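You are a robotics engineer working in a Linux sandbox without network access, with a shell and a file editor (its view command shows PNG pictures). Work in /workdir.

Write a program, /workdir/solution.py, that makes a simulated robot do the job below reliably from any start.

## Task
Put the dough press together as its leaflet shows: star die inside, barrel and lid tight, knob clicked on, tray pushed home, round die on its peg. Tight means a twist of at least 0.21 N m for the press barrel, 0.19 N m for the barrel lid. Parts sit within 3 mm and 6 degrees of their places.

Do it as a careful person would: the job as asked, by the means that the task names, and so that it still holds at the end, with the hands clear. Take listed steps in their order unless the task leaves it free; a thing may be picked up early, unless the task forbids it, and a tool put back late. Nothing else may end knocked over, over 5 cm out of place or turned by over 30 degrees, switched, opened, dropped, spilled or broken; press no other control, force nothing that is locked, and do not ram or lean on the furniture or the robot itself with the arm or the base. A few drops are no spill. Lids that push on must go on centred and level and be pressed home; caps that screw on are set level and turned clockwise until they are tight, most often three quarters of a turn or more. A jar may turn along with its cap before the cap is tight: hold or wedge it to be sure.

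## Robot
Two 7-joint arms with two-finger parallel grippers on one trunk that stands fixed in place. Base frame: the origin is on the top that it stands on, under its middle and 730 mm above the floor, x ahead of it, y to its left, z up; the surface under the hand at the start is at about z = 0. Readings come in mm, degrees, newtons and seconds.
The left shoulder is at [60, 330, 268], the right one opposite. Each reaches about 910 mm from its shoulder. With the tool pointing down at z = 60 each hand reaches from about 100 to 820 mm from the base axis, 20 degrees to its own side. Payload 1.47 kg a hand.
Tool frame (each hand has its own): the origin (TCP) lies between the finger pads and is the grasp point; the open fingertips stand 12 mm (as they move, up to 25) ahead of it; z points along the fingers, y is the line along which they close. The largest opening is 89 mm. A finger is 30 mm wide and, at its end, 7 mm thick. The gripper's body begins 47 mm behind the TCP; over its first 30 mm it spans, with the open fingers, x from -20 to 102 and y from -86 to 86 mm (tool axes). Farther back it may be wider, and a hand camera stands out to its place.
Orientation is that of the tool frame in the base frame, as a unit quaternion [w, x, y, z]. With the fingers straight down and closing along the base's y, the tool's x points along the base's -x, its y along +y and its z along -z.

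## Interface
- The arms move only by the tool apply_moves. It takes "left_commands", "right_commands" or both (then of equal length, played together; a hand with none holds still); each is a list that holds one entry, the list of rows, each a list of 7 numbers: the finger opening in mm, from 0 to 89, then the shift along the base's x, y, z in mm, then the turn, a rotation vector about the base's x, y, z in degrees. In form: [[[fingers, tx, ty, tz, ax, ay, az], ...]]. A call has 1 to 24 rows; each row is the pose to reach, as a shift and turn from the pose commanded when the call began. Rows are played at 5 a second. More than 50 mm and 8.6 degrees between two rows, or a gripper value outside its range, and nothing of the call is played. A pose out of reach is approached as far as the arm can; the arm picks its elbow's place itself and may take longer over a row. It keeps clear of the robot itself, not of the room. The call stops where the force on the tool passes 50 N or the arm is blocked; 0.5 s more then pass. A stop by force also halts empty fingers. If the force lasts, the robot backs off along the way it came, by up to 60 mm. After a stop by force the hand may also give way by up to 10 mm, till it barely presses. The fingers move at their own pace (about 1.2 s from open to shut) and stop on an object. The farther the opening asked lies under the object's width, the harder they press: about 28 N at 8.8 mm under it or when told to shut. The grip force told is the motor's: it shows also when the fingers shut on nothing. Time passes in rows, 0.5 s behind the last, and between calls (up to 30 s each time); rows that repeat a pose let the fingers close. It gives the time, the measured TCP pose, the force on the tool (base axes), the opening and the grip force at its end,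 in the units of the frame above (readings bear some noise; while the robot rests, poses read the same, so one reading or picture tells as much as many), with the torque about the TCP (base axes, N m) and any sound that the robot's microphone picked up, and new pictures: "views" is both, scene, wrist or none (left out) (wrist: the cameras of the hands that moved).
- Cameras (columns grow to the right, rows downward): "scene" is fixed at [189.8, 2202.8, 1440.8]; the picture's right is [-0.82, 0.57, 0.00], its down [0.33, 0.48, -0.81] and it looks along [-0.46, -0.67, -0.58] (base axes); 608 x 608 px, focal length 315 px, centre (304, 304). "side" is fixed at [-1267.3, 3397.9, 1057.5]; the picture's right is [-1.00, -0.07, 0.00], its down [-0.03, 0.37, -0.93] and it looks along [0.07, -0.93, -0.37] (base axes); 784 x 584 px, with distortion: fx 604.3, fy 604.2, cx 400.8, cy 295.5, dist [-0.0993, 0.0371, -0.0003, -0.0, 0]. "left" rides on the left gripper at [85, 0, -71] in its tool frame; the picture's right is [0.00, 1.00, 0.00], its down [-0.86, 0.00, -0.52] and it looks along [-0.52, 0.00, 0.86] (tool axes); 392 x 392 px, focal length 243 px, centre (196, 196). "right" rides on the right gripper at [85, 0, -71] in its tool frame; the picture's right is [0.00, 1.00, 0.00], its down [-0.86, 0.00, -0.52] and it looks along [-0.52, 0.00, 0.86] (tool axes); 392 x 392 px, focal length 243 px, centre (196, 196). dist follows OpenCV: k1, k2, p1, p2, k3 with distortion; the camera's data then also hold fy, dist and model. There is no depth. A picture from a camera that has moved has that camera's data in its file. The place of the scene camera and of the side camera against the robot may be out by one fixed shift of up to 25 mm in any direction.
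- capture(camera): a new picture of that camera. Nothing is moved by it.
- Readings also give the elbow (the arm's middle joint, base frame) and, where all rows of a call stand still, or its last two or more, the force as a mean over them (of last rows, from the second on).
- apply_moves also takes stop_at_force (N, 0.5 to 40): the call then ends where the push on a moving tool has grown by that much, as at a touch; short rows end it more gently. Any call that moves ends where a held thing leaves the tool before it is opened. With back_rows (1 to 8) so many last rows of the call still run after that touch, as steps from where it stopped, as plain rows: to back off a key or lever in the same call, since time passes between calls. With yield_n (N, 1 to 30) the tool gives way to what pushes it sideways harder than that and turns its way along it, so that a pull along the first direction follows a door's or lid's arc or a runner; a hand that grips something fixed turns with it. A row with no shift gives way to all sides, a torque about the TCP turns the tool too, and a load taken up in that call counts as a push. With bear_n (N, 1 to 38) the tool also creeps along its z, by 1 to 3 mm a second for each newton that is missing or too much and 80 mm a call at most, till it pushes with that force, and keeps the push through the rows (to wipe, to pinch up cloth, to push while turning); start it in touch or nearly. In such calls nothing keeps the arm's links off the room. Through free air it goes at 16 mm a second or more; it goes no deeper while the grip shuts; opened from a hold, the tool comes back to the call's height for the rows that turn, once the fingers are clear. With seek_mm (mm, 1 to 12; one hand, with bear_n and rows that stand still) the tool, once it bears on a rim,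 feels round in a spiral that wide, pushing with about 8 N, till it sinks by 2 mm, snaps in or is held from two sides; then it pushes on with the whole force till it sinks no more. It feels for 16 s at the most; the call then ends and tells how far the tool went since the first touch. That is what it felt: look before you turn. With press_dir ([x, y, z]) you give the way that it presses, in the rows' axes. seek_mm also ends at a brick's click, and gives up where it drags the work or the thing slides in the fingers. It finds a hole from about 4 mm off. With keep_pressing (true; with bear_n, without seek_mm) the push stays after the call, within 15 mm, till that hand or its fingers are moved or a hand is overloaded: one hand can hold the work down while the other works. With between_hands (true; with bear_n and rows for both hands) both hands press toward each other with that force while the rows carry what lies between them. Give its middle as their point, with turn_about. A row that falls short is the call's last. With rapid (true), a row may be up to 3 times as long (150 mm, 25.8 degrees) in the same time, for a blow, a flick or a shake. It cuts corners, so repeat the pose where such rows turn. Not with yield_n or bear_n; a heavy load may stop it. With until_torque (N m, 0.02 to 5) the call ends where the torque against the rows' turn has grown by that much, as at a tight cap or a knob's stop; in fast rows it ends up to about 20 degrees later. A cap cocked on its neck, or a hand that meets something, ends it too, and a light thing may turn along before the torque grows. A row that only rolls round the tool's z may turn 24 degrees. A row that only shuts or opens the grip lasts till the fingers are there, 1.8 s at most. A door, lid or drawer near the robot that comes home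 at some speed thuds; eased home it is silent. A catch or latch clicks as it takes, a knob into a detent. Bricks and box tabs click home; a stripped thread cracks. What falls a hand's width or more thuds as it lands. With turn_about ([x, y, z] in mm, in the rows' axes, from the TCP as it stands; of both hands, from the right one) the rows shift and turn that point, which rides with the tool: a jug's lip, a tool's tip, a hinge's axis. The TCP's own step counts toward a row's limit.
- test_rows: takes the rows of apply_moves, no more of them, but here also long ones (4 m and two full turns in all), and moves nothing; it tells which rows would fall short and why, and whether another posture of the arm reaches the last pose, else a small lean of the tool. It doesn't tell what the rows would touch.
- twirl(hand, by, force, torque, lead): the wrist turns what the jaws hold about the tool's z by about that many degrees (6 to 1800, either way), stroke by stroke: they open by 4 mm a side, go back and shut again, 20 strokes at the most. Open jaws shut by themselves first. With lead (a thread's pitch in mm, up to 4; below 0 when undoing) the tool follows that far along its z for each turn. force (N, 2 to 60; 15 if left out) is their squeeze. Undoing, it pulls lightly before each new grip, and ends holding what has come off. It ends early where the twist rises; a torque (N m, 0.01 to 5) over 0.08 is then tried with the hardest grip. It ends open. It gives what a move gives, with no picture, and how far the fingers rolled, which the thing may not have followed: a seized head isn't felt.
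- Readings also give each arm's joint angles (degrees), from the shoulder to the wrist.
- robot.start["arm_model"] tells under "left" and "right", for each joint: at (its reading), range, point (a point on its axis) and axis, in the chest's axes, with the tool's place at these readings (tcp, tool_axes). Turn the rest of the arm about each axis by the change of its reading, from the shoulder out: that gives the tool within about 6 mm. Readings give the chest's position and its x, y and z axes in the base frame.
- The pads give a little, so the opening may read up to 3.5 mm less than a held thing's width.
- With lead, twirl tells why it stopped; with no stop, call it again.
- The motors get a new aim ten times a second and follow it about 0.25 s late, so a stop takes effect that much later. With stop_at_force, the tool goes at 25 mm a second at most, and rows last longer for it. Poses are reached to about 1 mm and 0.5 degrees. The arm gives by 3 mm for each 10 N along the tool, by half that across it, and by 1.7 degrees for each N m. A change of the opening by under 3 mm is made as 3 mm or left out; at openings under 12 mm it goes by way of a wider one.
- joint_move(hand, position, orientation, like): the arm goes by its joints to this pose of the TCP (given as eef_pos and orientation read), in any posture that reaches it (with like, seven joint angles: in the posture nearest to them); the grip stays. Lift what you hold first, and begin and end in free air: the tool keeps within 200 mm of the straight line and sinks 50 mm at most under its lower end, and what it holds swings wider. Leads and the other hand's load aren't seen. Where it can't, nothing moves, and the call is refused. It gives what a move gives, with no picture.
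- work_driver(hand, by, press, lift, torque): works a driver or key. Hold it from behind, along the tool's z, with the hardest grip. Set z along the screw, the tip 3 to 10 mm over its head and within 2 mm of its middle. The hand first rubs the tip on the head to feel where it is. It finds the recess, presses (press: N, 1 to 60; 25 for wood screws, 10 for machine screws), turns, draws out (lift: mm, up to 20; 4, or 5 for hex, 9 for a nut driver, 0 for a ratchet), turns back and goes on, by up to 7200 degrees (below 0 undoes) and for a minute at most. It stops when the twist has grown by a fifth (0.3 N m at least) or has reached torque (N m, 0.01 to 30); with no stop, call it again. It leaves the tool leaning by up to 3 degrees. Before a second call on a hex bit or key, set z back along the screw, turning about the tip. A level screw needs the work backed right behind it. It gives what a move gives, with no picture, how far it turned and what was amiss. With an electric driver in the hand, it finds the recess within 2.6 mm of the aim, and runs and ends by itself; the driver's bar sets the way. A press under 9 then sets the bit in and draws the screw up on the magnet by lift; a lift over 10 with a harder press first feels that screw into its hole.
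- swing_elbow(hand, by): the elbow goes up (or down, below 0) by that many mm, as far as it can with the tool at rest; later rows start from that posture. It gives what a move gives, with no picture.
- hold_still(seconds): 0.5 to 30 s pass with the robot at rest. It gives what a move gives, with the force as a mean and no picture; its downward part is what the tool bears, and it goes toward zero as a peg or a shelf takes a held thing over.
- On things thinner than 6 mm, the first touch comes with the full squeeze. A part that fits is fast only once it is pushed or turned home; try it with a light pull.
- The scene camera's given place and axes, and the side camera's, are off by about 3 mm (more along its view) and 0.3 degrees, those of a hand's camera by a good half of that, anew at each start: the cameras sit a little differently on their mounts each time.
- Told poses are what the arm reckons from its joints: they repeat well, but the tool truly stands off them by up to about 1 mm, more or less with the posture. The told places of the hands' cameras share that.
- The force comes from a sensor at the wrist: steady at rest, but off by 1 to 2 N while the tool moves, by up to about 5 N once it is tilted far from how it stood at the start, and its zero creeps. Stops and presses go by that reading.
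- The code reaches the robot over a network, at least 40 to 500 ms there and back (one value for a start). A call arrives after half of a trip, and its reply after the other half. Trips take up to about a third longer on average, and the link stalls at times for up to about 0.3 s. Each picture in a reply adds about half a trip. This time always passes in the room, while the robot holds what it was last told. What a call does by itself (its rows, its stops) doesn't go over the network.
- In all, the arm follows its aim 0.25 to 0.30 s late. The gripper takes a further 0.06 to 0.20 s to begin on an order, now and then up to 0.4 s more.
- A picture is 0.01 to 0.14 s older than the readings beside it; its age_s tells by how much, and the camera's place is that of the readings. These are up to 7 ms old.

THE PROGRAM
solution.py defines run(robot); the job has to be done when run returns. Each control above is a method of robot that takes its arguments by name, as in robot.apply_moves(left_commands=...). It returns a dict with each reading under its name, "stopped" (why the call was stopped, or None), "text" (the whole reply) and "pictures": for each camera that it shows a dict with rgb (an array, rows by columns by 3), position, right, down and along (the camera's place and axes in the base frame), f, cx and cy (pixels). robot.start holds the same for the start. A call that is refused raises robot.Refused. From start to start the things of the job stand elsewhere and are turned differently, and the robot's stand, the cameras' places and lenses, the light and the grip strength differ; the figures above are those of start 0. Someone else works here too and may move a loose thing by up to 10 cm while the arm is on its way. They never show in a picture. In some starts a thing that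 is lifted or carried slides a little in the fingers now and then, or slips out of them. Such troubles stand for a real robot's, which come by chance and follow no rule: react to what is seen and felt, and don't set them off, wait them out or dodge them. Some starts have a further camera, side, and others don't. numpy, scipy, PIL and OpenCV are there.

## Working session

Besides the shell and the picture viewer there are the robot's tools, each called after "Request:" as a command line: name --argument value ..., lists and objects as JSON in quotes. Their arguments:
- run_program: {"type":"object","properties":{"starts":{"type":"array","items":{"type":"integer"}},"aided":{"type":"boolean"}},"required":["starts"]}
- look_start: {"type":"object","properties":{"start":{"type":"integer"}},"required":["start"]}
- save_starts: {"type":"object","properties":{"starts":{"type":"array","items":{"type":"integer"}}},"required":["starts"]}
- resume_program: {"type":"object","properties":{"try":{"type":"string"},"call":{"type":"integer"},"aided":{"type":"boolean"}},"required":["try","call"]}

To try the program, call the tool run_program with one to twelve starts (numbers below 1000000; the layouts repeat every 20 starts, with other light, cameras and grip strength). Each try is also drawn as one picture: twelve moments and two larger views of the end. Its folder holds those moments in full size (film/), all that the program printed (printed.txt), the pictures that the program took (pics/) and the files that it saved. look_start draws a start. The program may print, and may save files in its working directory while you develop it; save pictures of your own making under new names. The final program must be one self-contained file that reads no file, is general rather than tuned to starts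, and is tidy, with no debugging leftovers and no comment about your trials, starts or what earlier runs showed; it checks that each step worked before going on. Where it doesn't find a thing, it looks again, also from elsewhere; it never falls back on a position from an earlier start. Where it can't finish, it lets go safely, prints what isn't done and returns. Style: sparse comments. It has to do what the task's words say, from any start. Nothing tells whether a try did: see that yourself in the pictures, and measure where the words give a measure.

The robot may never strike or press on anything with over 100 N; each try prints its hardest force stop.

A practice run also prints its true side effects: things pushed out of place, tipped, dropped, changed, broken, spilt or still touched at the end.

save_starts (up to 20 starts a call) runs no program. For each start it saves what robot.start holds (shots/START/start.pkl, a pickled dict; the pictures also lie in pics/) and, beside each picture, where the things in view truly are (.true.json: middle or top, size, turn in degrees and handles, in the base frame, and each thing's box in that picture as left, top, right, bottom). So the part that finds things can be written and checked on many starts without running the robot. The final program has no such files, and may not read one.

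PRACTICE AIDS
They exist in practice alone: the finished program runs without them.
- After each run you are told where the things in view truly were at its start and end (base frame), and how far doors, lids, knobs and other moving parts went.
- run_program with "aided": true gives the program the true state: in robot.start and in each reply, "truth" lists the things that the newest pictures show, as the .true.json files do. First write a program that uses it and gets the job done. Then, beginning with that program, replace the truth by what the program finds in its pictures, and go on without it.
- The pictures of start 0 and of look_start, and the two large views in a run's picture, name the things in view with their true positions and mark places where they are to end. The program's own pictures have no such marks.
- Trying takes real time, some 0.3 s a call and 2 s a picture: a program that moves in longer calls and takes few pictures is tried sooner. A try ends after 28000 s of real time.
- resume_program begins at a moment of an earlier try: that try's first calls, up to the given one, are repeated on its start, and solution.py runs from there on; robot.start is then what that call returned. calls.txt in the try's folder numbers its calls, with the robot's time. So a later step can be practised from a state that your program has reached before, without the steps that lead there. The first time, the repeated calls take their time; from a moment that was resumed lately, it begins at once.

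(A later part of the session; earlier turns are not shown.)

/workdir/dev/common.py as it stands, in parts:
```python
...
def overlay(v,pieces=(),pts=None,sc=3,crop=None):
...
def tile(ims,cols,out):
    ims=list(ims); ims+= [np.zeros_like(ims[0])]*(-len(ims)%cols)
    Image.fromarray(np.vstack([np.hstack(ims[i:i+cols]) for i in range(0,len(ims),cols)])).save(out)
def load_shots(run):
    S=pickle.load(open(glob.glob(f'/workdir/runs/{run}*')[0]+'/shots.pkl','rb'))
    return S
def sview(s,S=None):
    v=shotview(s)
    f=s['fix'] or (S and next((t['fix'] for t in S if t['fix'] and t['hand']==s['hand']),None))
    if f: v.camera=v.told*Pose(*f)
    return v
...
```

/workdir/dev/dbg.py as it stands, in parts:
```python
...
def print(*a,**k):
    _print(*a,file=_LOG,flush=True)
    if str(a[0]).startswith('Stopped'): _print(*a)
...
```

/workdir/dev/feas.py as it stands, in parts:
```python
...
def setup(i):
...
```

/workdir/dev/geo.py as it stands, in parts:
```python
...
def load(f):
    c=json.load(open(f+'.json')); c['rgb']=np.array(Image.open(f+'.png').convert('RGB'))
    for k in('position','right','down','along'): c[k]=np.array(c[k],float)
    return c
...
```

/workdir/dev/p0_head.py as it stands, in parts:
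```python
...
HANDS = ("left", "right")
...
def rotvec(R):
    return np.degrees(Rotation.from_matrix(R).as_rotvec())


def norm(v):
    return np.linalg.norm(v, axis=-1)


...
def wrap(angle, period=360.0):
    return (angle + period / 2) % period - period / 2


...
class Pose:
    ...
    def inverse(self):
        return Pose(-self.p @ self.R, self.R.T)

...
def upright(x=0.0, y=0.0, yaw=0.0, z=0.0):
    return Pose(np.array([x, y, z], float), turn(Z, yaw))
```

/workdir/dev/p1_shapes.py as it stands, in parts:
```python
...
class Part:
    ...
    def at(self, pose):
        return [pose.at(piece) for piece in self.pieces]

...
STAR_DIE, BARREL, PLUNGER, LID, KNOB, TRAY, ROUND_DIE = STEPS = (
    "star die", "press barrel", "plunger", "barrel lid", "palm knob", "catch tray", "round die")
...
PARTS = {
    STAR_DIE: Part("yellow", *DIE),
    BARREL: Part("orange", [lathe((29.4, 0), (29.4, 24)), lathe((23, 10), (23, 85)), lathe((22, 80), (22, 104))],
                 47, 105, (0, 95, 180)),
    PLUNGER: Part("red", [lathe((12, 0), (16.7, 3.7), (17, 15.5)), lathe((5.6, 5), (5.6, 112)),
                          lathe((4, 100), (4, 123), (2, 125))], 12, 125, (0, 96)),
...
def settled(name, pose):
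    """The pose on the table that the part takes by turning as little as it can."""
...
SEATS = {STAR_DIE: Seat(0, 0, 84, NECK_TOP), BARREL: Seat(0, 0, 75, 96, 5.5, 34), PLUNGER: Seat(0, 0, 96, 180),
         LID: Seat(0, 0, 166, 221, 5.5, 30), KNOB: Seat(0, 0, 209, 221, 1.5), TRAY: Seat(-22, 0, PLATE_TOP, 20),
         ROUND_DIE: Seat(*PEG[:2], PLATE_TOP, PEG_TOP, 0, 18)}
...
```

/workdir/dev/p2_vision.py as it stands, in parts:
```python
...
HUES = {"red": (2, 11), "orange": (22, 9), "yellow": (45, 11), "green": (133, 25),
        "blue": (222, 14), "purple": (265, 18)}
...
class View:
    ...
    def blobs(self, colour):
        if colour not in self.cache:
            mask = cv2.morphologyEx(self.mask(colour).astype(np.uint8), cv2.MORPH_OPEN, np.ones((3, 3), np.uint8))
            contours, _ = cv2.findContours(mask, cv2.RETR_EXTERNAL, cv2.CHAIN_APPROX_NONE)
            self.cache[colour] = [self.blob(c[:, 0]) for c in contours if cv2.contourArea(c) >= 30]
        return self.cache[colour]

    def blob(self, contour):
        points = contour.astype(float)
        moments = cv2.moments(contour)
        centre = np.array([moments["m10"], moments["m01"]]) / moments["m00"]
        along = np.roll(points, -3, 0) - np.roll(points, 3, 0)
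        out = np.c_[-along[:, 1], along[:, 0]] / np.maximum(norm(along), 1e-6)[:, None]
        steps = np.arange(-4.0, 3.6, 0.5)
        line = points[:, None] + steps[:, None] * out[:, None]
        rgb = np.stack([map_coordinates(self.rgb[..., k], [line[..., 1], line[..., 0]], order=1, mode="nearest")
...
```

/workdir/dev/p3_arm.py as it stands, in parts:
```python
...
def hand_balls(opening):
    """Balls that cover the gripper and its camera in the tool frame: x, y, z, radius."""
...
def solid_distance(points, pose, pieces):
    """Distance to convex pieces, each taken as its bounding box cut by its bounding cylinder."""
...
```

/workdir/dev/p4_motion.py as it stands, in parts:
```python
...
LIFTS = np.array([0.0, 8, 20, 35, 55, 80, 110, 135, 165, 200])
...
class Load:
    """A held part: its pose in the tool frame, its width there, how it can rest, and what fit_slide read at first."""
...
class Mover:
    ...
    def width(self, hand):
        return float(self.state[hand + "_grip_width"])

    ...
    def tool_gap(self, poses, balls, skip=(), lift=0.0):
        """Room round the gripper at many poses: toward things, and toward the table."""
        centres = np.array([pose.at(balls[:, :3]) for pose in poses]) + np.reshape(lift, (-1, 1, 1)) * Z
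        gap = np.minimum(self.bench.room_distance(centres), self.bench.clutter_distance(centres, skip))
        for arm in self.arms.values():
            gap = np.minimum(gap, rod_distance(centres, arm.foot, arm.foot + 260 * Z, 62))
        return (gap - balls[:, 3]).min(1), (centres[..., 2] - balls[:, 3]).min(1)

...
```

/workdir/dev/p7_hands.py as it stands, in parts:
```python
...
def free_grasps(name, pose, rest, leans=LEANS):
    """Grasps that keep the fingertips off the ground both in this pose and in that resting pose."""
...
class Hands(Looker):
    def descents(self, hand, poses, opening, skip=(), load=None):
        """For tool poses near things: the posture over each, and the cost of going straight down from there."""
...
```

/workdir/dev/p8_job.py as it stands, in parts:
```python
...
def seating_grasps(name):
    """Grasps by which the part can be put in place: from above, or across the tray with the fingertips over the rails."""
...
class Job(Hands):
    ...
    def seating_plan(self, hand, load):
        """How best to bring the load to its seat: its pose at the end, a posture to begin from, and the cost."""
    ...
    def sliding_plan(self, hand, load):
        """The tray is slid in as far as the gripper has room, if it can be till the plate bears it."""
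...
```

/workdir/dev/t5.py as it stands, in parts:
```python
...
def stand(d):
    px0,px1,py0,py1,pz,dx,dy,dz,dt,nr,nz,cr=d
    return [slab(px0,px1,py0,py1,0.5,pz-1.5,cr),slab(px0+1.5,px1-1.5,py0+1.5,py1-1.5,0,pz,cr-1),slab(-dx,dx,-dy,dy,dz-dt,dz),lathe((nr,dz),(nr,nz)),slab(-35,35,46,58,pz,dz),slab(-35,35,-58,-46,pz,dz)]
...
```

```bash
cd /workdir/dev; cat > repro.py <<'E'
exec(open('/workdir/dev/feas.py').read().split("if __name__")[0])
def from_shot(run,k=-1):
    S=load_shots(run); s=S[k]
    i=int(run.split('start')[1])%20
    class R: start=pickle.load(open(f'/workdir/shots/{i}/start.pkl','rb'))
    j=Job(R); j.state.update(s['st'])
    j.bench.stand=Pose(*s['stand']); j.bench.leaflet=s['leaflet'] and Pose(*s['leaflet'])
    j.bench.parts={n:Pose(*p) for n,p in s['parts'].items()}
    return j,S
E
cat > t.py <<'E'
exec(open('repro.py').read())
for run,n in (('014_start11',KNOB),('014_start12',KNOB),('014_start17',KNOB)):
    j,S=from_shot(run)
    print(run,{k:(v.p,round(v.tilt)) for k,v in j.bench.parts.items()})
    for m in STEPS[:4]: j.bench.parts[m]=j.bench.stand*SEATS[m].pose(); j.bench.fitted.add(m)
    pose=j.bench.parts[n]; G=seating_grasps(n)
    for g in G[:3]:
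        b=hand_balls(g.opening); way=(pose*g).at(b[:,:3])+LIFTS[:6,None,None]*Z
        print((solid_distance(way,pose,PARTS[n].pieces)-b[:,3]).min())
    for h in HANDS:
        print(h,j.descents(h,[pose*g for g in G],G[0].opening,[n])[1].round())
        print([j.seating_plan(h,Load(n,g.inverse(),g.width,upright()))[2] for g in G[:2]])
E
OMP_NUM_THREADS=1 python3 t.py
```

```text
014_start11 {'round die': (array([238.87,  43.77,   0.  ]), 0), 'palm knob': (array([317.99, -86.55,   0.  ]), 0), 'catch tray': (array([385.61, 281.72,   0.  ]), 0), 'star die': (array([370.38, -70.57,  84.  ]), 0), 'press barrel': (array([370.38, -70.57,  75.  ]), 0), 'plunger': (array([370.38, -70.57,  96.  ]), 0)}
6.265491900843085
6.265491900843107
6.265491900843085
left [200. 200. 200. 200. 200. 200. 200. 200. 200. 200. 200. 200. 200. 200. 200. 200. 200. 200. 200. 200. 200. 200. 200. 200.]
[np.float64(0.5815986868418084), np.float64(0.5815986868418084)]
right [200. 200. 200. 200. 200. 200. 200. 200. 200. 200. 200. 200. 200. 200. 200. 200. 200. 200. 200. 200. 200. 200. 200. 200.]
[np.float64(0.11034376930368711), np.float64(0.11034376930368711)]
014_start12 {'palm knob': (array([189.88, -21.65,   0.  ]), 0), 'round die': (array([ 224.26, -186.71,    0.  ]), 0), 'catch tray': (array([181.9 , 391.27,  -0.  ]), 0), 'star die': (array([268.97,  29.61,  84.  ]), 0), 'press barrel': (array([268.97,  29.61,  75.  ]), 0), 'plunger': (array([268.97,  29.61,  96.  ]), 0)}
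6.265491900843103
6.265491900843103
6.2654919008431
left [200. 200. 200. 200. 200. 200. 200. 200. 200. 200. 200. 200. 200. 200. 200. 200. 200. 200. 200. 200. 200. 200. 200. 200.]
[np.float64(0.5970083997183055), np.float64(0.5970083997183055)]
right [200. 200. 200. 200. 200. 200. 200. 200. 200. 200. 200. 200. 200. 200. 200. 200. 200. 200. 200. 200. 200. 200. 200. 200.]
[np.float64(0.0980412689984946), np.float64(0.0980412689984946)]
014_start17 {'palm knob': (array([306.27,   4.39,   0.  ]), 0), 'catch tray': (array([203.45, 202.94,   0.  ]), 0), 'round die': (array([ 194.21, -112.97,    0.  ]), 0), 'star die': (array([370.02,  29.58,  84.  ]), 0), 'press barrel': (array([370.02,  29.58,  75.  ]), 0), 'plunger': (array([370.02,  29.58,  96.  ]), 0)}
6.2654919008431
6.265491900843089
6.265491900843089
left [200. 200. 200. 200. 200. 200. 200. 200. 200. 200. 200. 200. 200. 200. 200. 200. 200. 200. 200. 200. 200. 200. 200. 200.]
[np.float64(0.3907524787123368), np.float64(0.3907524787123368)]
right [200. 200. 200. 200. 200. 200. 200. 200. 200. 200. 200. 200. 200. 200. 200. 200. 200. 200. 200. 200. 200. 200. 200. 200.]
[np.float64(0.09458332359517574), np.float64(0.09458332359517574)]
```

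```bash
cd /workdir/dev; cat > t.py <<'E'
exec(open('repro.py').read())
ims=[]
for run,n in (('014_start11',KNOB),('014_start12',KNOB),('014_start17',KNOB)):
    S=load_shots(run); last=None
    for k,s in enumerate(S):
        p=s['parts'].get(n)
        if p is not None and (last is None or norm(p[0]-last)>5):
            print(run,k-1,S[k-1]['tag'],p[0],S[k-1]['load'] and S[k-1]['load'][0], {a:b[0] for a,b in S[k-1]['parts'].items() if a==PLUNGER}); 
            if last is not None:
                v=sview(S[k-1]); ims.append(overlay(v,PARTS[n].at(Pose(*p))+(PARTS[PLUNGER].at(Pose(*S[k-1]['parts'][PLUNGER])) if PLUNGER in S[k-1]['parts'] else []),sc=1.3))
            last=p[0]
tile(ims,3,'/workdir/v/a.png')
E
OMP_NUM_THREADS=1 python3 t.py
```

```text
014_start11 6 look_at<survey [ 456.98 -258.32    0.  ] None {}
014_start11 24 still_there<pick<fetch<lower<drop_in [334.93 -54.01   0.  ] None {'plunger': array([454.01, -43.2 ,  -0.  ])}
014_start11 25 still_there<pick<fetch<lower<drop_in [317.99 -86.55   0.  ] None {'plunger': array([454.65, -41.78,  -0.  ])}
014_start12 8 look_at<survey [94.85 -9.99  0.  ] None {}
014_start12 25 still_there<pick<fetch<lower<screw_on [ 362.45 -369.39    0.  ] None {'plunger': array([330.44, 282.66,  -0.  ])}
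014_start12 30 still_there<pick<fetch<lower<drop_in [94.95 -9.3   0.  ] None {'plunger': array([330.44, 282.66,  -0.  ])}
014_start12 35 still_there<pick<fetch<lower<screw_on [189.88 -21.65   0.  ] None {'plunger': array([268.97,  29.61,  96.  ])}
014_start17 6 look_at<survey [ 301.66 -179.21    0.  ] None {}
014_start17 23 still_there<pick<fetch<lower<drop_in [306.27   4.39   0.  ] None {'plunger': array([403.69, 164.07,   0.  ])}
```

View /workdir/v/a.png

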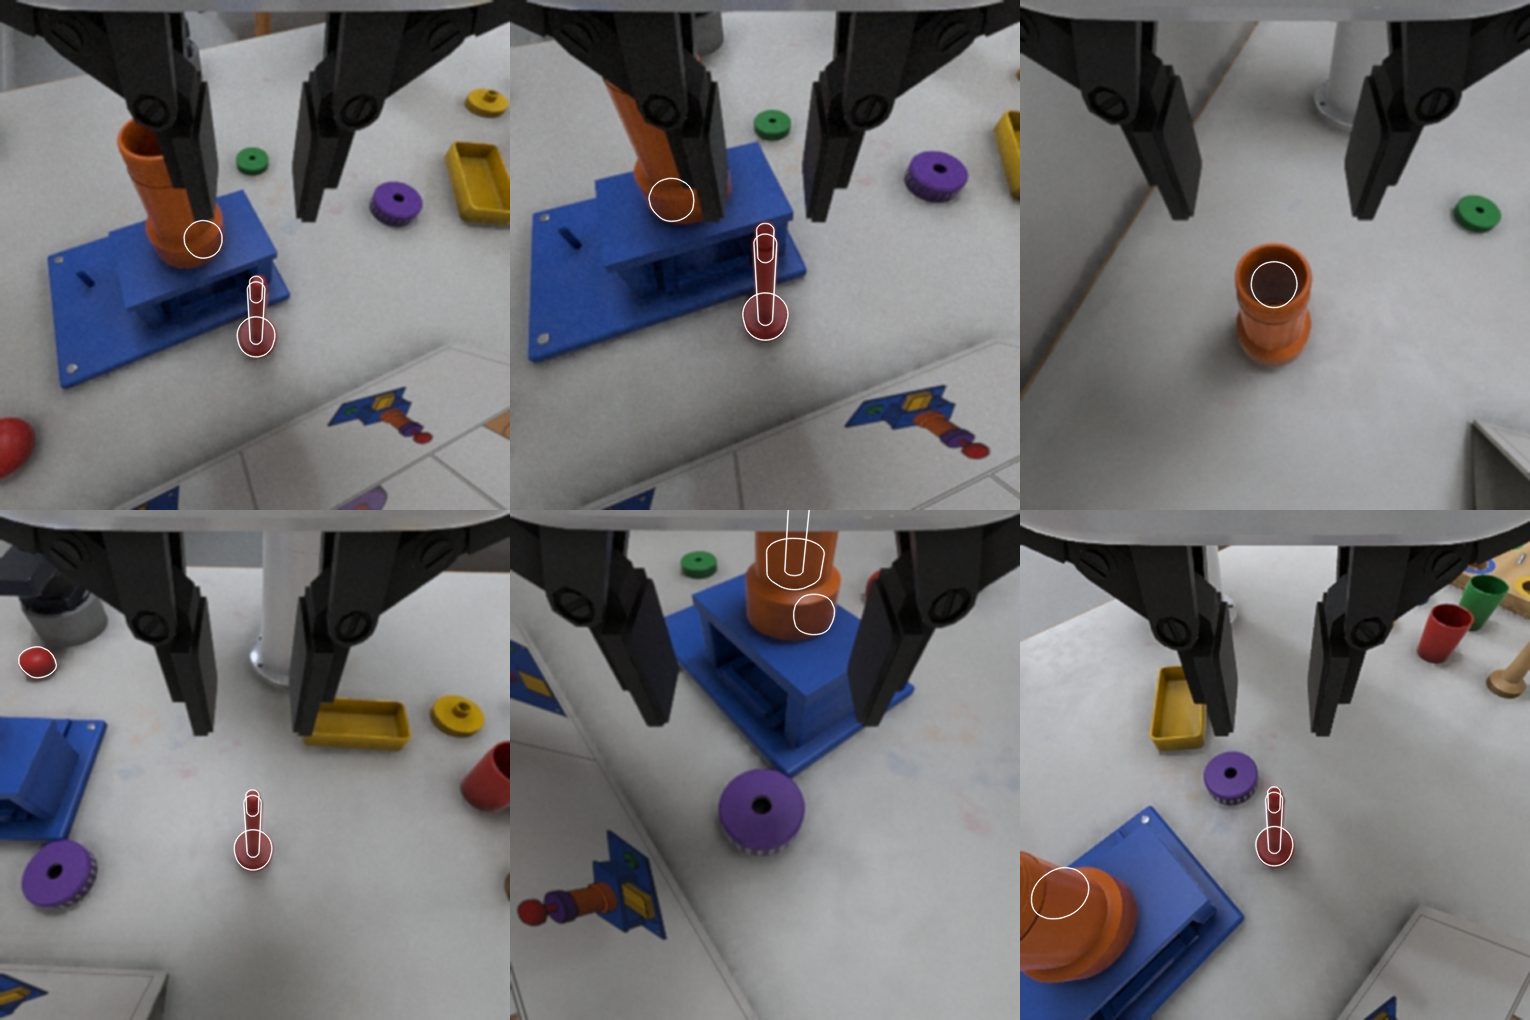

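```bash
cd /workdir/dev; cat > t.py <<'E'
exec(open('repro.py').read())
j,S=from_shot('014_start10'); n=BARREL
print({k:(v.p,round(v.tilt)) for k,v in j.bench.parts.items()},j.bench.leaflet.p,j.bench.stand.p)
j2=setup(10)
print({k:(v.p,round(v.tilt)) for k,v in j2.bench.parts.items()},j2.bench.leaflet.p,j2.bench.stand.p)
for jj in (j,j2):
    jj.bench.parts[STAR_DIE]=jj.bench.stand*SEATS[STAR_DIE].pose(); jj.bench.fitted.add(STAR_DIE)
    pose=jj.bench.parts[n]; print(pose.R)
    for rest in (upright(),settled(n,pose)):
        G=free_grasps(n,pose,rest)
        b=hand_balls(G[0].opening)
        print(len(G),[(round(np.degrees(np.arccos(-(pose*g).R[2,2]))),round(jj.tool_gap([pose*g],b,[n])[0][0],1)) for g in G])
ims=[overlay(sview(s,S),PARTS[n].at(j.bench.parts[n]),sc=1.3) for s in S[1:7]]
tile(ims,3,'/workdir/v/a.png')
E
OMP_NUM_THREADS=1 python3 t.py | sed 's/np.float64//g'
```

```text
{'press barrel': (array([ 411.3 , -118.28,   31.38]), 95), 'barrel lid': (array([166.63, 109.39,   0.  ]), 0), 'round die': (array([ 334.61, -255.25,    0.  ]), 0), 'palm knob': (array([ 271.45, -330.2 ,    0.  ]), 0), 'plunger': (array([335.19, 175.59,   0.  ]), 0), 'catch tray': (array([366.05, 357.08,   0.  ]), 0)} [460.76 -57.51   0.  ] [320.28 -20.74   0.  ]
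{'star die': (array([179.,  21.,   0.]), 0), 'press barrel': (array([ 410.56, -119.1 ,   31.38]), 95), 'plunger': (array([335., 175.,   0.]), 0), 'barrel lid': (array([166., 111.,   0.]), 0), 'palm knob': (array([ 271., -331.,    0.]), 0), 'catch tray': (array([366., 357.,   0.]), 0), 'round die': (array([ 335., -256.,    0.]), 0)} [464.5 -57.    0. ] [320. -20.   0.]
[[ 0.01 -1.   -0.1 ]
 [-0.09 -0.1   0.99]
 [-1.    0.   -0.09]]
48 [(45, (-13.8)), (45, (-13.8)), (45, (-16.2)), (45, (-16.2)), (56, (-16.2)), (56, (-15.3)), (56, (-16.1)), (56, (-13.0)), (45, (-13.5)), (45, (-12.3)), (45, (-14.7)), (45, (-14.7)), (56, (-18.6)), (56, (-18.0)), (56, (-19.0)), (56, (-16.1)), (47, (-6.3)), (47, (-6.3)), (47, (-4.0)), (47, (-4.0)), (57, (-9.6)), (57, (-8.0)), (57, (-6.0)), (57, (-6.0)), (47, (-5.2)), (47, (-5.2)), (47, (-3.6)), (47, (-3.6)), (57, (-8.3)), (57, (-8.3)), (57, (-6.3)), (57, (-6.3)), (47, (-19.3)), (47, (-19.3)), (47, (-16.3)), (47, (-15.5)), (57, (-24.5)), (57, (-29.3)), (57, (-19.1)), (57, (-23.9)), (47, (-14.3)), (47, (-18.4)), (47, (-13.8)), (47, (-13.3)), (57, (-26.2)), (57, (-30.6)), (57, (-21.2)), (57, (-26.0))]
216 [(0, (-11.3)), (0, (-11.3)), (0, (-8.3)), (0, (-8.3)), (15, (-9.9)), (15, (-9.9)), (15, (-9.9)), (15, (-9.9)), (15, (-10.0)), (15, (-10.0)), (15, (-10.0)), (15, (-10.0)), (30, (-5.0)), (30, (-5.0)), (30, (-2.5)), (30, (-2.5)), (30, (-12.4)), (30, (-12.4)), (30, (-14.1)), (30, (-14.1)), (45, (-3.0)), (45, (-3.0)), (45, (3.4)), (45, (3.4)), (45, (-13.8)), (45, (-13.8)), (45, (-16.2)), (45, (-16.2)), (56, (-3.3)), (56, (-3.3)), (56, (0.0)), (56, (0.0)), (56, (-16.2)), (56, (-15.3)), (56, (-16.1)), (56, (-13.0)), (0, (-9.2)), (0, (-9.2)), (0, (-10.4)), (0, (-10.4)), (15, (-8.2)), (15, (-8.2)), (15, (-12.1)), (15, (-12.1)), (15, (-15.7)), (15, (-15.7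)), (15, (-12.1)), (15, (-12.1)), (30, (-13.4)), (30, (-13.4)), (30, (-11.8)), (30, (-11.8)), (30, (-14.5)), (30, (-14.5)), (30, (-13.5)), (30, (-13.5)), (45, (-8.5)), (45, (-8.5)), (45, (-7.8)), (45, (-7.8)), (45, (-13.5)), (45, (-12.3)), (45, (-14.7)), (45, (-14.7)), (56, (-8.0)), (56, (-8.0)), (56, (-5.1)), (56, (-5.1)), (56, (-18.6)), (56, (-18.0)), (56, (-19.0)), (56, (-16.1)), (15, (-5.4)), (15, (-5.4)), (15, (-2.8)), (15, (-2.8)), (21, (-5.9)), (21, (-5.9)), (21, (-3.7)), (21, (-3.7)), (21, (-4.7)), (21, (-4.7)), (21, (-2.2)), (21, (-2.2)), (33, (-8.2)), (33, (-8.2)), (33, (-6.4)), (33, (-6.4)), (33, (-4.8)), (33, (-4.8)), (33, (-2.4)), (33, (-2.4)), (47, (-11.7)), (47, (-11.7)), (47, (-10.3)), (47, (-10.3)), (47, (-6.3)), (47, (-6.3)), (47, (-4.0)), (47, (-4.0)), (57, (-14.7)), (57, (-14.7)), (57, (-13.7)), (57, (-13.7)), (57, (-9.6)), (57, (-8.0)), (57, (-6.0)), (57, (-6.0)), (15, (-4.0)), (15, (-4.0)), (15, (-1.9)), (15, (-1.9)), (21, (-4.4)), (21, (-4.4)), (21, (-2.7)), (21, (-2.7)), (21, (-3.1)), (21, (-3.1)), (21, (-1.2)), (21, (-1.2)), (33, (-6.8)), (33, (-6.8)), (33, (-5.4)), (33, (-5.4)), (33, (-3.2)), (33, (-3.2)), (33, (-1.4)), (33, (-1.4)), (47, (-10.4)), (47, (-10.4)), (47, (-9.3)), (47, (-9.3)), (47, (-5.2)), (47, (-5.2)), (47, (-3.6)), (47, (-3.6)), (57, (-13.6)), (57, (-13.6)), (57, (-12.8)), (57, (-12.8)), (57, (-8.3)), (57, (-8.3)), (57, (-6.3)), (57, (-6.3)), (15, (-15.3)), (15, (-15.3)), (15, (-13.9)), (15, (-13.9)), (21, (-12.3)), (21, (-12.3)), (21, (-10.8)), (21, (-10.8)), (21, (-15.0)), (21, (-15.0)), (21, (-16.3)), (21, (-16.3)), (33, (-14.9)), (33, (-14.9)), (33, (-15.4)), (33, (-15.4)), (33, (-8.9)), (33, (-8.9)), (33, (-6.9)), (33, (-6.9)), (47, (-19.3)), (47, (-19.3)), (47, (-16.3)), (47, (-15.5)), (47, (-4.8)), (47, (-4.8)), (47, (-3.5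)), (47, (-3.5)), (57, (-24.5)), (57, (-29.3)), (57, (-19.1)), (57, (-23.9)), (57, (-4.1)), (57, (-4.1)), (57, (-1.6)), (57, (-1.6)), (15, (-8.6)), (15, (-10.1)), (15, (-13.1)), (15, (-13.1)), (21, (-14.5)), (21, (-14.5)), (21, (-15.7)), (21, (-15.7)), (21, (-9.9)), (21, (-9.9)), (21, (-12.9)), (21, (-12.9)), (33, (-14.9)), (33, (-15.1)), (33, (-15.8)), (33, (-15.8)), (33, (-12.0)), (33, (-12.0)), (33, (-14.8)), (33, (-14.8)), (47, (-14.3)), (47, (-18.4)), (47, (-13.8)), (47, (-13.3)), (47, (-11.9)), (47, (-11.9)), (47, (-16.5)), (47, (-16.5)), (57, (-26.2)), (57, (-30.6)), (57, (-21.2)), (57, (-26.0)), (57, (-13.7)), (57, (-13.7)), (57, (-9.6)), (57, (-9.6))]
[[ 0.01 -1.   -0.09]
 [-0.09 -0.09  0.99]
 [-1.    0.   -0.09]]
48 [(45, (-13.8)), (45, (-13.8)), (45, (-16.2)), (45, (-16.2)), (56, (-15.4)), (56, (-14.5)), (56, (-15.2)), (56, (-12.8)), (45, (-12.9)), (45, (-12.3)), (45, (-14.7)), (45, (-14.7)), (56, (-17.5)), (56, (-17.0)), (56, (-17.9)), (56, (-15.3)), (47, (-3.4)), (47, (-3.4)), (47, (-1.1)), (47, (-1.1)), (57, (-8.8)), (57, (-7.0)), (57, (-3.5)), (57, (-3.5)), (47, (-4.6)), (47, (-4.6)), (47, (-3.0)), (47, (-3.0)), (57, (-8.3)), (57, (-8.3)), (57, (-5.6)), (57, (-5.6)), (47, (-19.3)), (47, (-19.3)), (47, (-16.0)), (47, (-15.2)), (57, (-24.5)), (57, (-28.9)), (57, (-19.1)), (57, (-23.9)), (47, (-14.3)), (47, (-18.4)), (47, (-13.8)), (47, (-13.3)), (57, (-26.2)), (57, (-30.6)), (57, (-21.2)), (57, (-26.0))]
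216 [(0, (-11.3)), (0, (-11.3)), (0, (-8.3)), (0, (-8.3)), (15, (-9.9)), (15, (-9.9)), (15, (-9.9)), (15, (-9.9)), (15, (-10.0)), (15, (-10.0)), (15, (-10.0)), (15, (-10.0)), (30, (-4.4)), (30, (-4.4)), (30, (-1.6)), (30, (-1.6)), (30, (-12.4)), (30, (-12.4)), (30, (-13.7)), (30, (-13.7)), (45, (-3.0)), (45, (-3.0)), (45, (3.5)), (45, (3.5)), (45, (-13.8)), (45, (-13.8)), (45, (-16.2)), (45, (-16.2)), (56, (-3.3)), (56, (-3.3)), (56, (2.3)), (56, (2.3)), (56, (-15.4)), (56, (-14.5)), (56, (-15.2)), (56, (-12.8)), (0, (-9.2)), (0, (-9.2)), (0, (-10.4)), (0, (-10.4)), (15, (-8.2)), (15, (-8.2)), (15, (-12.1)), (15, (-12.1)), (15, (-15.4)), (15, (-15.4)), (15, (-12.1)), (15, (-12.1)), (30, (-13.4)), (30, (-13.4)), (30, (-11.6)), (30, (-11.6)), (30, (-14.5)), (30, (-14.5)), (30, (-13.6)), (30, (-13.6)), (45, (-8.4)), (45, (-8.4)), (45, (-7.7)), (45, (-7.7)), (45, (-12.9)), (45, (-12.3)), (45, (-14.7)), (45, (-14.7)), (56, (-8.0)), (56, (-8.0)), (56, (-4.3)), (56, (-4.3)), (56, (-17.5)), (56, (-17.0)), (56, (-17.9)), (56, (-15.3)), (15, (-2.1)), (15, (-2.1)), (15, (0.5)), (15, (0.5)), (21, (-2.5)), (21, (-2.5)), (21, (-0.3)), (21, (-0.3)), (21, (-1.5)), (21, (-1.5)), (21, (1.0)), (21, (1.0)), (33, (-4.7)), (33, (-4.7)), (33, (-2.8)), (33, (-2.8)), (33, (-1.7)), (33, (-1.7)), (33, (0.7)), (33, (0.7)), (47, (-8.0)), (47, (-8.0)), (47, (-6.5)), (47, (-6.5)), (47, (-3.4)), (47, (-3.4)), (47, (-1.1)), (47, (-1.1)), (57, (-10.9)), (57, (-10.9)), (57, (-9.9)), (57, (-9.9)), (57, (-8.8)), (57, (-7.0)), (57, (-3.5)), (57, (-3.5)), (15, (-1.7)), (15, (-1.7)), (15, (1.2)), (15, (1.2)), (21, (-1.2)), (21, (-1.2)), (21, (0.5)), (21, (0.5)), (21, (-0.5)), (21, (-0.5)), (21, (1.8)), (21, (1.8)), (33, (-3.4)), (33, (-3.4)), (33, (-2.1)), (33, (-2.1)), (33, (-2.2)), (33, (-2.2)), (33, (1.4)),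 (33, (1.4)), (47, (-6.9)), (47, (-6.9)), (47, (-5.8)), (47, (-5.8)), (47, (-4.6)), (47, (-4.6)), (47, (-3.0)), (47, (-3.0)), (57, (-10.0)), (57, (-10.0)), (57, (-9.1)), (57, (-9.1)), (57, (-8.3)), (57, (-8.3)), (57, (-5.6)), (57, (-5.6)), (15, (-16.0)), (15, (-16.0)), (15, (-14.8)), (15, (-14.8)), (21, (-13.2)), (21, (-13.2)), (21, (-11.0)), (21, (-11.0)), (21, (-15.8)), (21, (-15.8)), (21, (-15.5)), (21, (-15.5)), (33, (-14.9)), (33, (-14.9)), (33, (-14.8)), (33, (-14.8)), (33, (-8.0)), (33, (-8.0)), (33, (-6.9)), (33, (-6.9)), (47, (-19.3)), (47, (-19.3)), (47, (-16.0)), (47, (-15.2)), (47, (-4.8)), (47, (-4.8)), (47, (-3.4)), (47, (-3.4)), (57, (-24.5)), (57, (-28.9)), (57, (-19.1)), (57, (-23.9)), (57, (-4.1)), (57, (-4.1)), (57, (-1.5)), (57, (-1.5)), (15, (-8.6)), (15, (-9.4)), (15, (-13.1)), (15, (-13.1)), (21, (-14.5)), (21, (-14.5)), (21, (-15.7)), (21, (-15.7)), (21, (-9.9)), (21, (-9.9)), (21, (-12.9)), (21, (-12.9)), (33, (-14.9)), (33, (-14.9)), (33, (-15.8)), (33, (-15.8)), (33, (-12.0)), (33, (-12.0)), (33, (-15.6)), (33, (-15.6)), (47, (-14.3)), (47, (-18.4)), (47, (-13.8)), (47, (-13.3)), (47, (-12.8)), (47, (-12.8)), (47, (-15.7)), (47, (-15.7)), (57, (-26.2)), (57, (-30.6)), (57, (-21.2)), (57, (-26.0)), (57, (-13.6)), (57, (-13.6)), (57, (-8.7)), (57, (-8.7))]
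```

View /workdir/v/a.png

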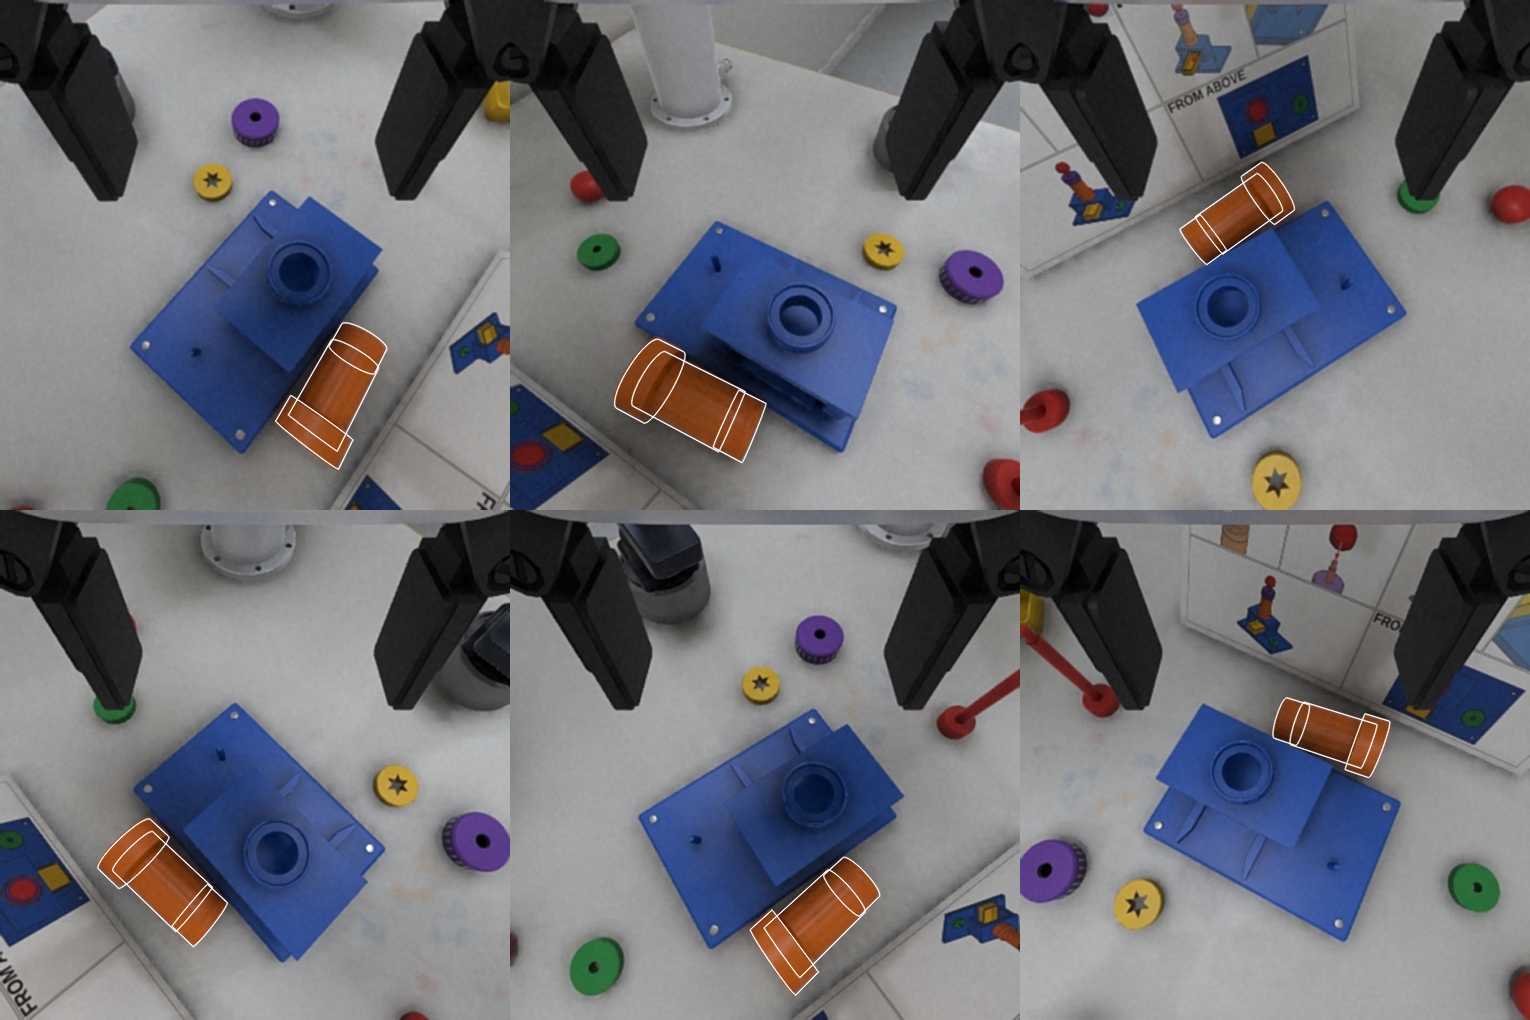

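```bash
cd /workdir/dev; grep -n -B14 -A3 "no way to put" ../runs/014_start16/log.txt | cut -c1-210; cat > t.py <<'E'
exec(open('repro.py').read())
S=load_shots('014_start16')
k=next(i for i,s in enumerate(S) if s['tag'].startswith('pick<fetch<start_tray')); print(k)
j,S=from_shot('014_start16',k); s=S[k]
for m in STEPS[:5]: j.bench.parts[m]=j.bench.stand*SEATS[m].pose(); j.bench.fitted.add(m)
h=s['hand']; pose=j.bench.parts.pop(TRAY); held=Pose(*s['pose']).inverse()*pose
print(held.inverse().p,held.inverse().R)
for w in (56,j.width(h)):
  for g in sorted(seating_grasps(TRAY),key=lambda g:norm(g.p-held.inverse().p)+norm(rotvec(g.R@held.R)))[:1]+[held.inverse()]:
    L=Load(TRAY,g.inverse(),w,upright()); p,q,c=j.sliding_plan(h,L); print(w,g.p,(p.p-j.bench.stand.p),q,c)
E
OMP_NUM_THREADS=1 python3 t.py
```

```text
263-CHOOSE catch tray [100.2 174.4  13. ] tilt 0 truth ([96.0, 174.0, 13.0], 0) left n60 cpu0.4
264-256 t516.5 l rise<travel<pick<fetch<start_tray  p[320.4 -20.2 296. ] tilt0.1 F[ 0.1 -0.1  0.6] M[0.04, 0.01, -0.04] w0.0/22.8 q[49, -8, 4, 115, 1, 74, 128]
265-257 t517.8 l follow<travel<pick<fetch<start_tray  p[142.5  33.7 233.6] tilt8.2 F[-0.1 -0.4  0.6] M[0.08, 0.0, -0.03] w0.0/22.2 q[58, -27, 17, 140, 4, 74, 132] like-err2
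266-258 t519.1 l follow<travel<pick<fetch<start_tray  p[ 82.4 151.4 145.7] tilt19.8 F[-0.3 -0.9  0.8] M[0.12, -0.01, -0.02] w0.0/22.8 q[73, -45, 23, 165, 4, 73, 138] like-err2
267-259 t521.1 l grip<pick<fetch<start_tray<slide_in  p[ 82.5 151.8 146.2] tilt19.8 F[-0.2 -1.   1. ] M[0.13, 0.0, -0.01] w67.6/0.0 q[73, -45, 23, 165, 4, 74, 138]
268-261 shot40 left still_there<pick<fetch<start_tray<slide_in
269-262 t523.9 l go<pick<fetch<start_tray<slide_in  p[ 77.8 151.   91.3] tilt19.9 F[ 0.  -0.8  0.9] M[0.11, 0.03, -0.01] w67.6/0.1 q[72, -36, 28, 170, 6, 60, 141]
270-264 shot41 left still_there<pick<fetch<start_tray<slide_in
271-265 t526.1 l go<pick<fetch<start_tray<slide_in  p[ 77.9 150.9  86.1] tilt20.0 F[-0.1 -0.7  1. ] M[0.09, 0.02, -0.02] w67.6/0.1 q[71, -35, 29, 170, 6, 59, 142]
272-266 t529.0 l touch<close_on<pick<fetch<start_tray {'stop_at_force': 8} p[ 78.  151.1  36.5] tilt20.0 F[-0.1 -1.2  0.9] M[0.15, 0.02, 0.0] w67.6/0.0 q[67, -23, 34, 173, 4, 44, 146]
273-267 t530.6 l grip<close_on<pick<fetch<start_tray  p[ 77.9 151.   36.6] tilt20.0 F[-0.1 -0.9  1.6] M[0.14, 0.01, 0.0] w56.0/27.6 q[67, -23, 34, 173, 4, 44, 146]
274-269 shot42 left pick<fetch<start_tray<slide_in<fit
275-SLIDE 1.0553839765360855
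276-270 t533.5 l rise<pick<fetch<start_tray<slide_in  p[ 77.6 150.8 116. ] tilt20.0 F[-0.1 -1.1  0.4] M[0.14, 0.01, -0.01] w56.0/28.2 q[72, -41, 26, 168, 6, 67, 140]
277:TROUBLE Trouble there was no way to put the catch tray in place
278-272 t538.0 l follow<travel<set_down<recover<fit  p[235.7 107.2 137.9] tilt14.6 F[-0.4 -0.9 -0.3] M[0.11, -0.06, -0.05] w56.0/27.9 q[52, -18, 3, 149, -5, 62, 137] like-err3
279-273 t540.1 l follow<travel<set_down<recover<fit  p[451.3 292.4 117. ] tilt19.7 F[-0.1 -0.4 -0.2] M[0.06, 0.0, -0.03] w56.0/27.7 q[35, 4, -22, 132, -17, 58, 137] like-err3
280-274 t542.3 l go<set_down<recover<fit  p[451.4 292.9  61.6] tilt19.8 F[-0.4 -0.2 -0.1] M[0.03, -0.05, -0.05] w56.0/27.7 q[38, 12, -25, 134, -15, 48, 136]
42
[29.06 -0.08 36.6 ] [[-0.94 -0.   -0.34]
 [-0.    1.   -0.  ]
 [ 0.34 -0.   -0.94]]
56 [29.35 -0.   36.33] [-81.39  -0.21  12.  ] [ 80.48  -8.08   0.   150.27 -32.38  39.05 106.26] 30.117489171184364
56 [29.06 -0.08 36.6 ] [-84.36  -0.22  12.  ] [ 80.48  -8.02   0.   150.12 -32.21  39.31 106.18] 132.61870436405476
56.0 [29.35 -0.   36.33] [-81.39  -0.21  12.  ] [ 80.48  -8.08   0.   150.27 -32.38  39.05 106.26] 30.117489171184364
56.0 [29.06 -0.08 36.6 ] [-84.36  -0.22  12.  ] [ 80.48  -8.02   0.   150.12 -32.21  39.31 106.18] 132.61870436405476
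```

```bash
cd /workdir/dev; python3 - <<'E'
import re
def sub(f,a,b,n=1):
    s=open(f).read(); assert s.count(a)>=1,(f,a); open(f,'w').write(s.replace(a,b,n))
# ghosts: shades of a neighbouring colour
sub('p2_vision.py','''            self.cache[colour] = [self.blob(c[:, 0]) for c in contours if cv2.contourArea(c) >= 30]
        return self.cache[colour]
''','''            self.cache[colour] = [self.blob(c[:, 0]) for c in contours
                                  if cv2.contourArea(c) >= 30 and not self.is_shade(c, colour)]
        return self.cache[colour]

    def is_shade(self, contour, colour):
        """Whether this is only a darker or lighter patch on something of the next colour."""
        ring = cv2.drawContours(np.zeros(self.hue.shape, np.uint8), [contour], 0, 1, 7)
        ring = (cv2.drawContours(ring, [contour], 0, 0, -1) > 0) & ~self.blind & ~self.mask(colour)
        akin = ring & (self.saturation > 0.6) & (np.abs(wrap(self.hue - HUES[colour][0])) < 25)
        return akin.sum() > 0.45 * ring.sum()
''')
E
cat > t.py <<'E'
exec(open('repro.py').read())
import collections
def share(v,c,colour):
    ring = cv2.drawContours(np.zeros(v.hue.shape, np.uint8), [c], 0, 1, 7)
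    ring = (cv2.drawContours(ring, [c], 0, 0, -1) > 0) & ~v.blind & ~v.mask(colour)
    akin = ring & (v.saturation > 0.6) & (np.abs(wrap(v.hue - HUES[colour][0])) < 25)
    return akin.sum()/max(ring.sum(),1)
R=[]
for run in ['014_start%d'%i for i in (11,12,13,16,17,18)]:
    S=load_shots(run)
    for k,s in enumerate(S[:48]):
        v=sview(s,S)
        for col in ('red','orange','yellow'):
            mask = cv2.morphologyEx(v.mask(col).astype(np.uint8), cv2.MORPH_OPEN, np.ones((3, 3), np.uint8))
            for c in cv2.findContours(mask, cv2.RETR_EXTERNAL, cv2.CHAIN_APPROX_NONE)[0]:
                if cv2.contourArea(c)>=150: R.append((share(v,c,col),col,cv2.contourArea(c),run,k,c))
for col in ('red','orange','yellow'): print(col,np.histogram([r[0] for r in R if r[1]==col],np.arange(0,1.05,0.1))[0])
sel=sorted([r for r in R if 0.2<r[0]<0.75],key=lambda r:r[0]); sel=sel[::max(1,len(sel)//32)][:32]
ims=[]
for sh,col,a,run,k,c in sel:
    S=load_shots(run); v=sview(S[k],S); im=overlay(v,pts=c[:,0],sc=1,crop=(c[:,0].mean(0),170)).copy()
    cv2.putText(im,f'{col} {sh:.2f}',(2,14),0,0.5,(255,255,255)); ims.append(im)
tile(ims,8,'/workdir/v/a.png')
E
OMP_NUM_THREADS=1 python3 t.py
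```

```text
red [240  32   8   6  16   3   7   8   9  15]
orange [204  22  14  11   0   0   0   0   0   0]
yellow [330   9   0   0   0   0   0   0   0   0]
```

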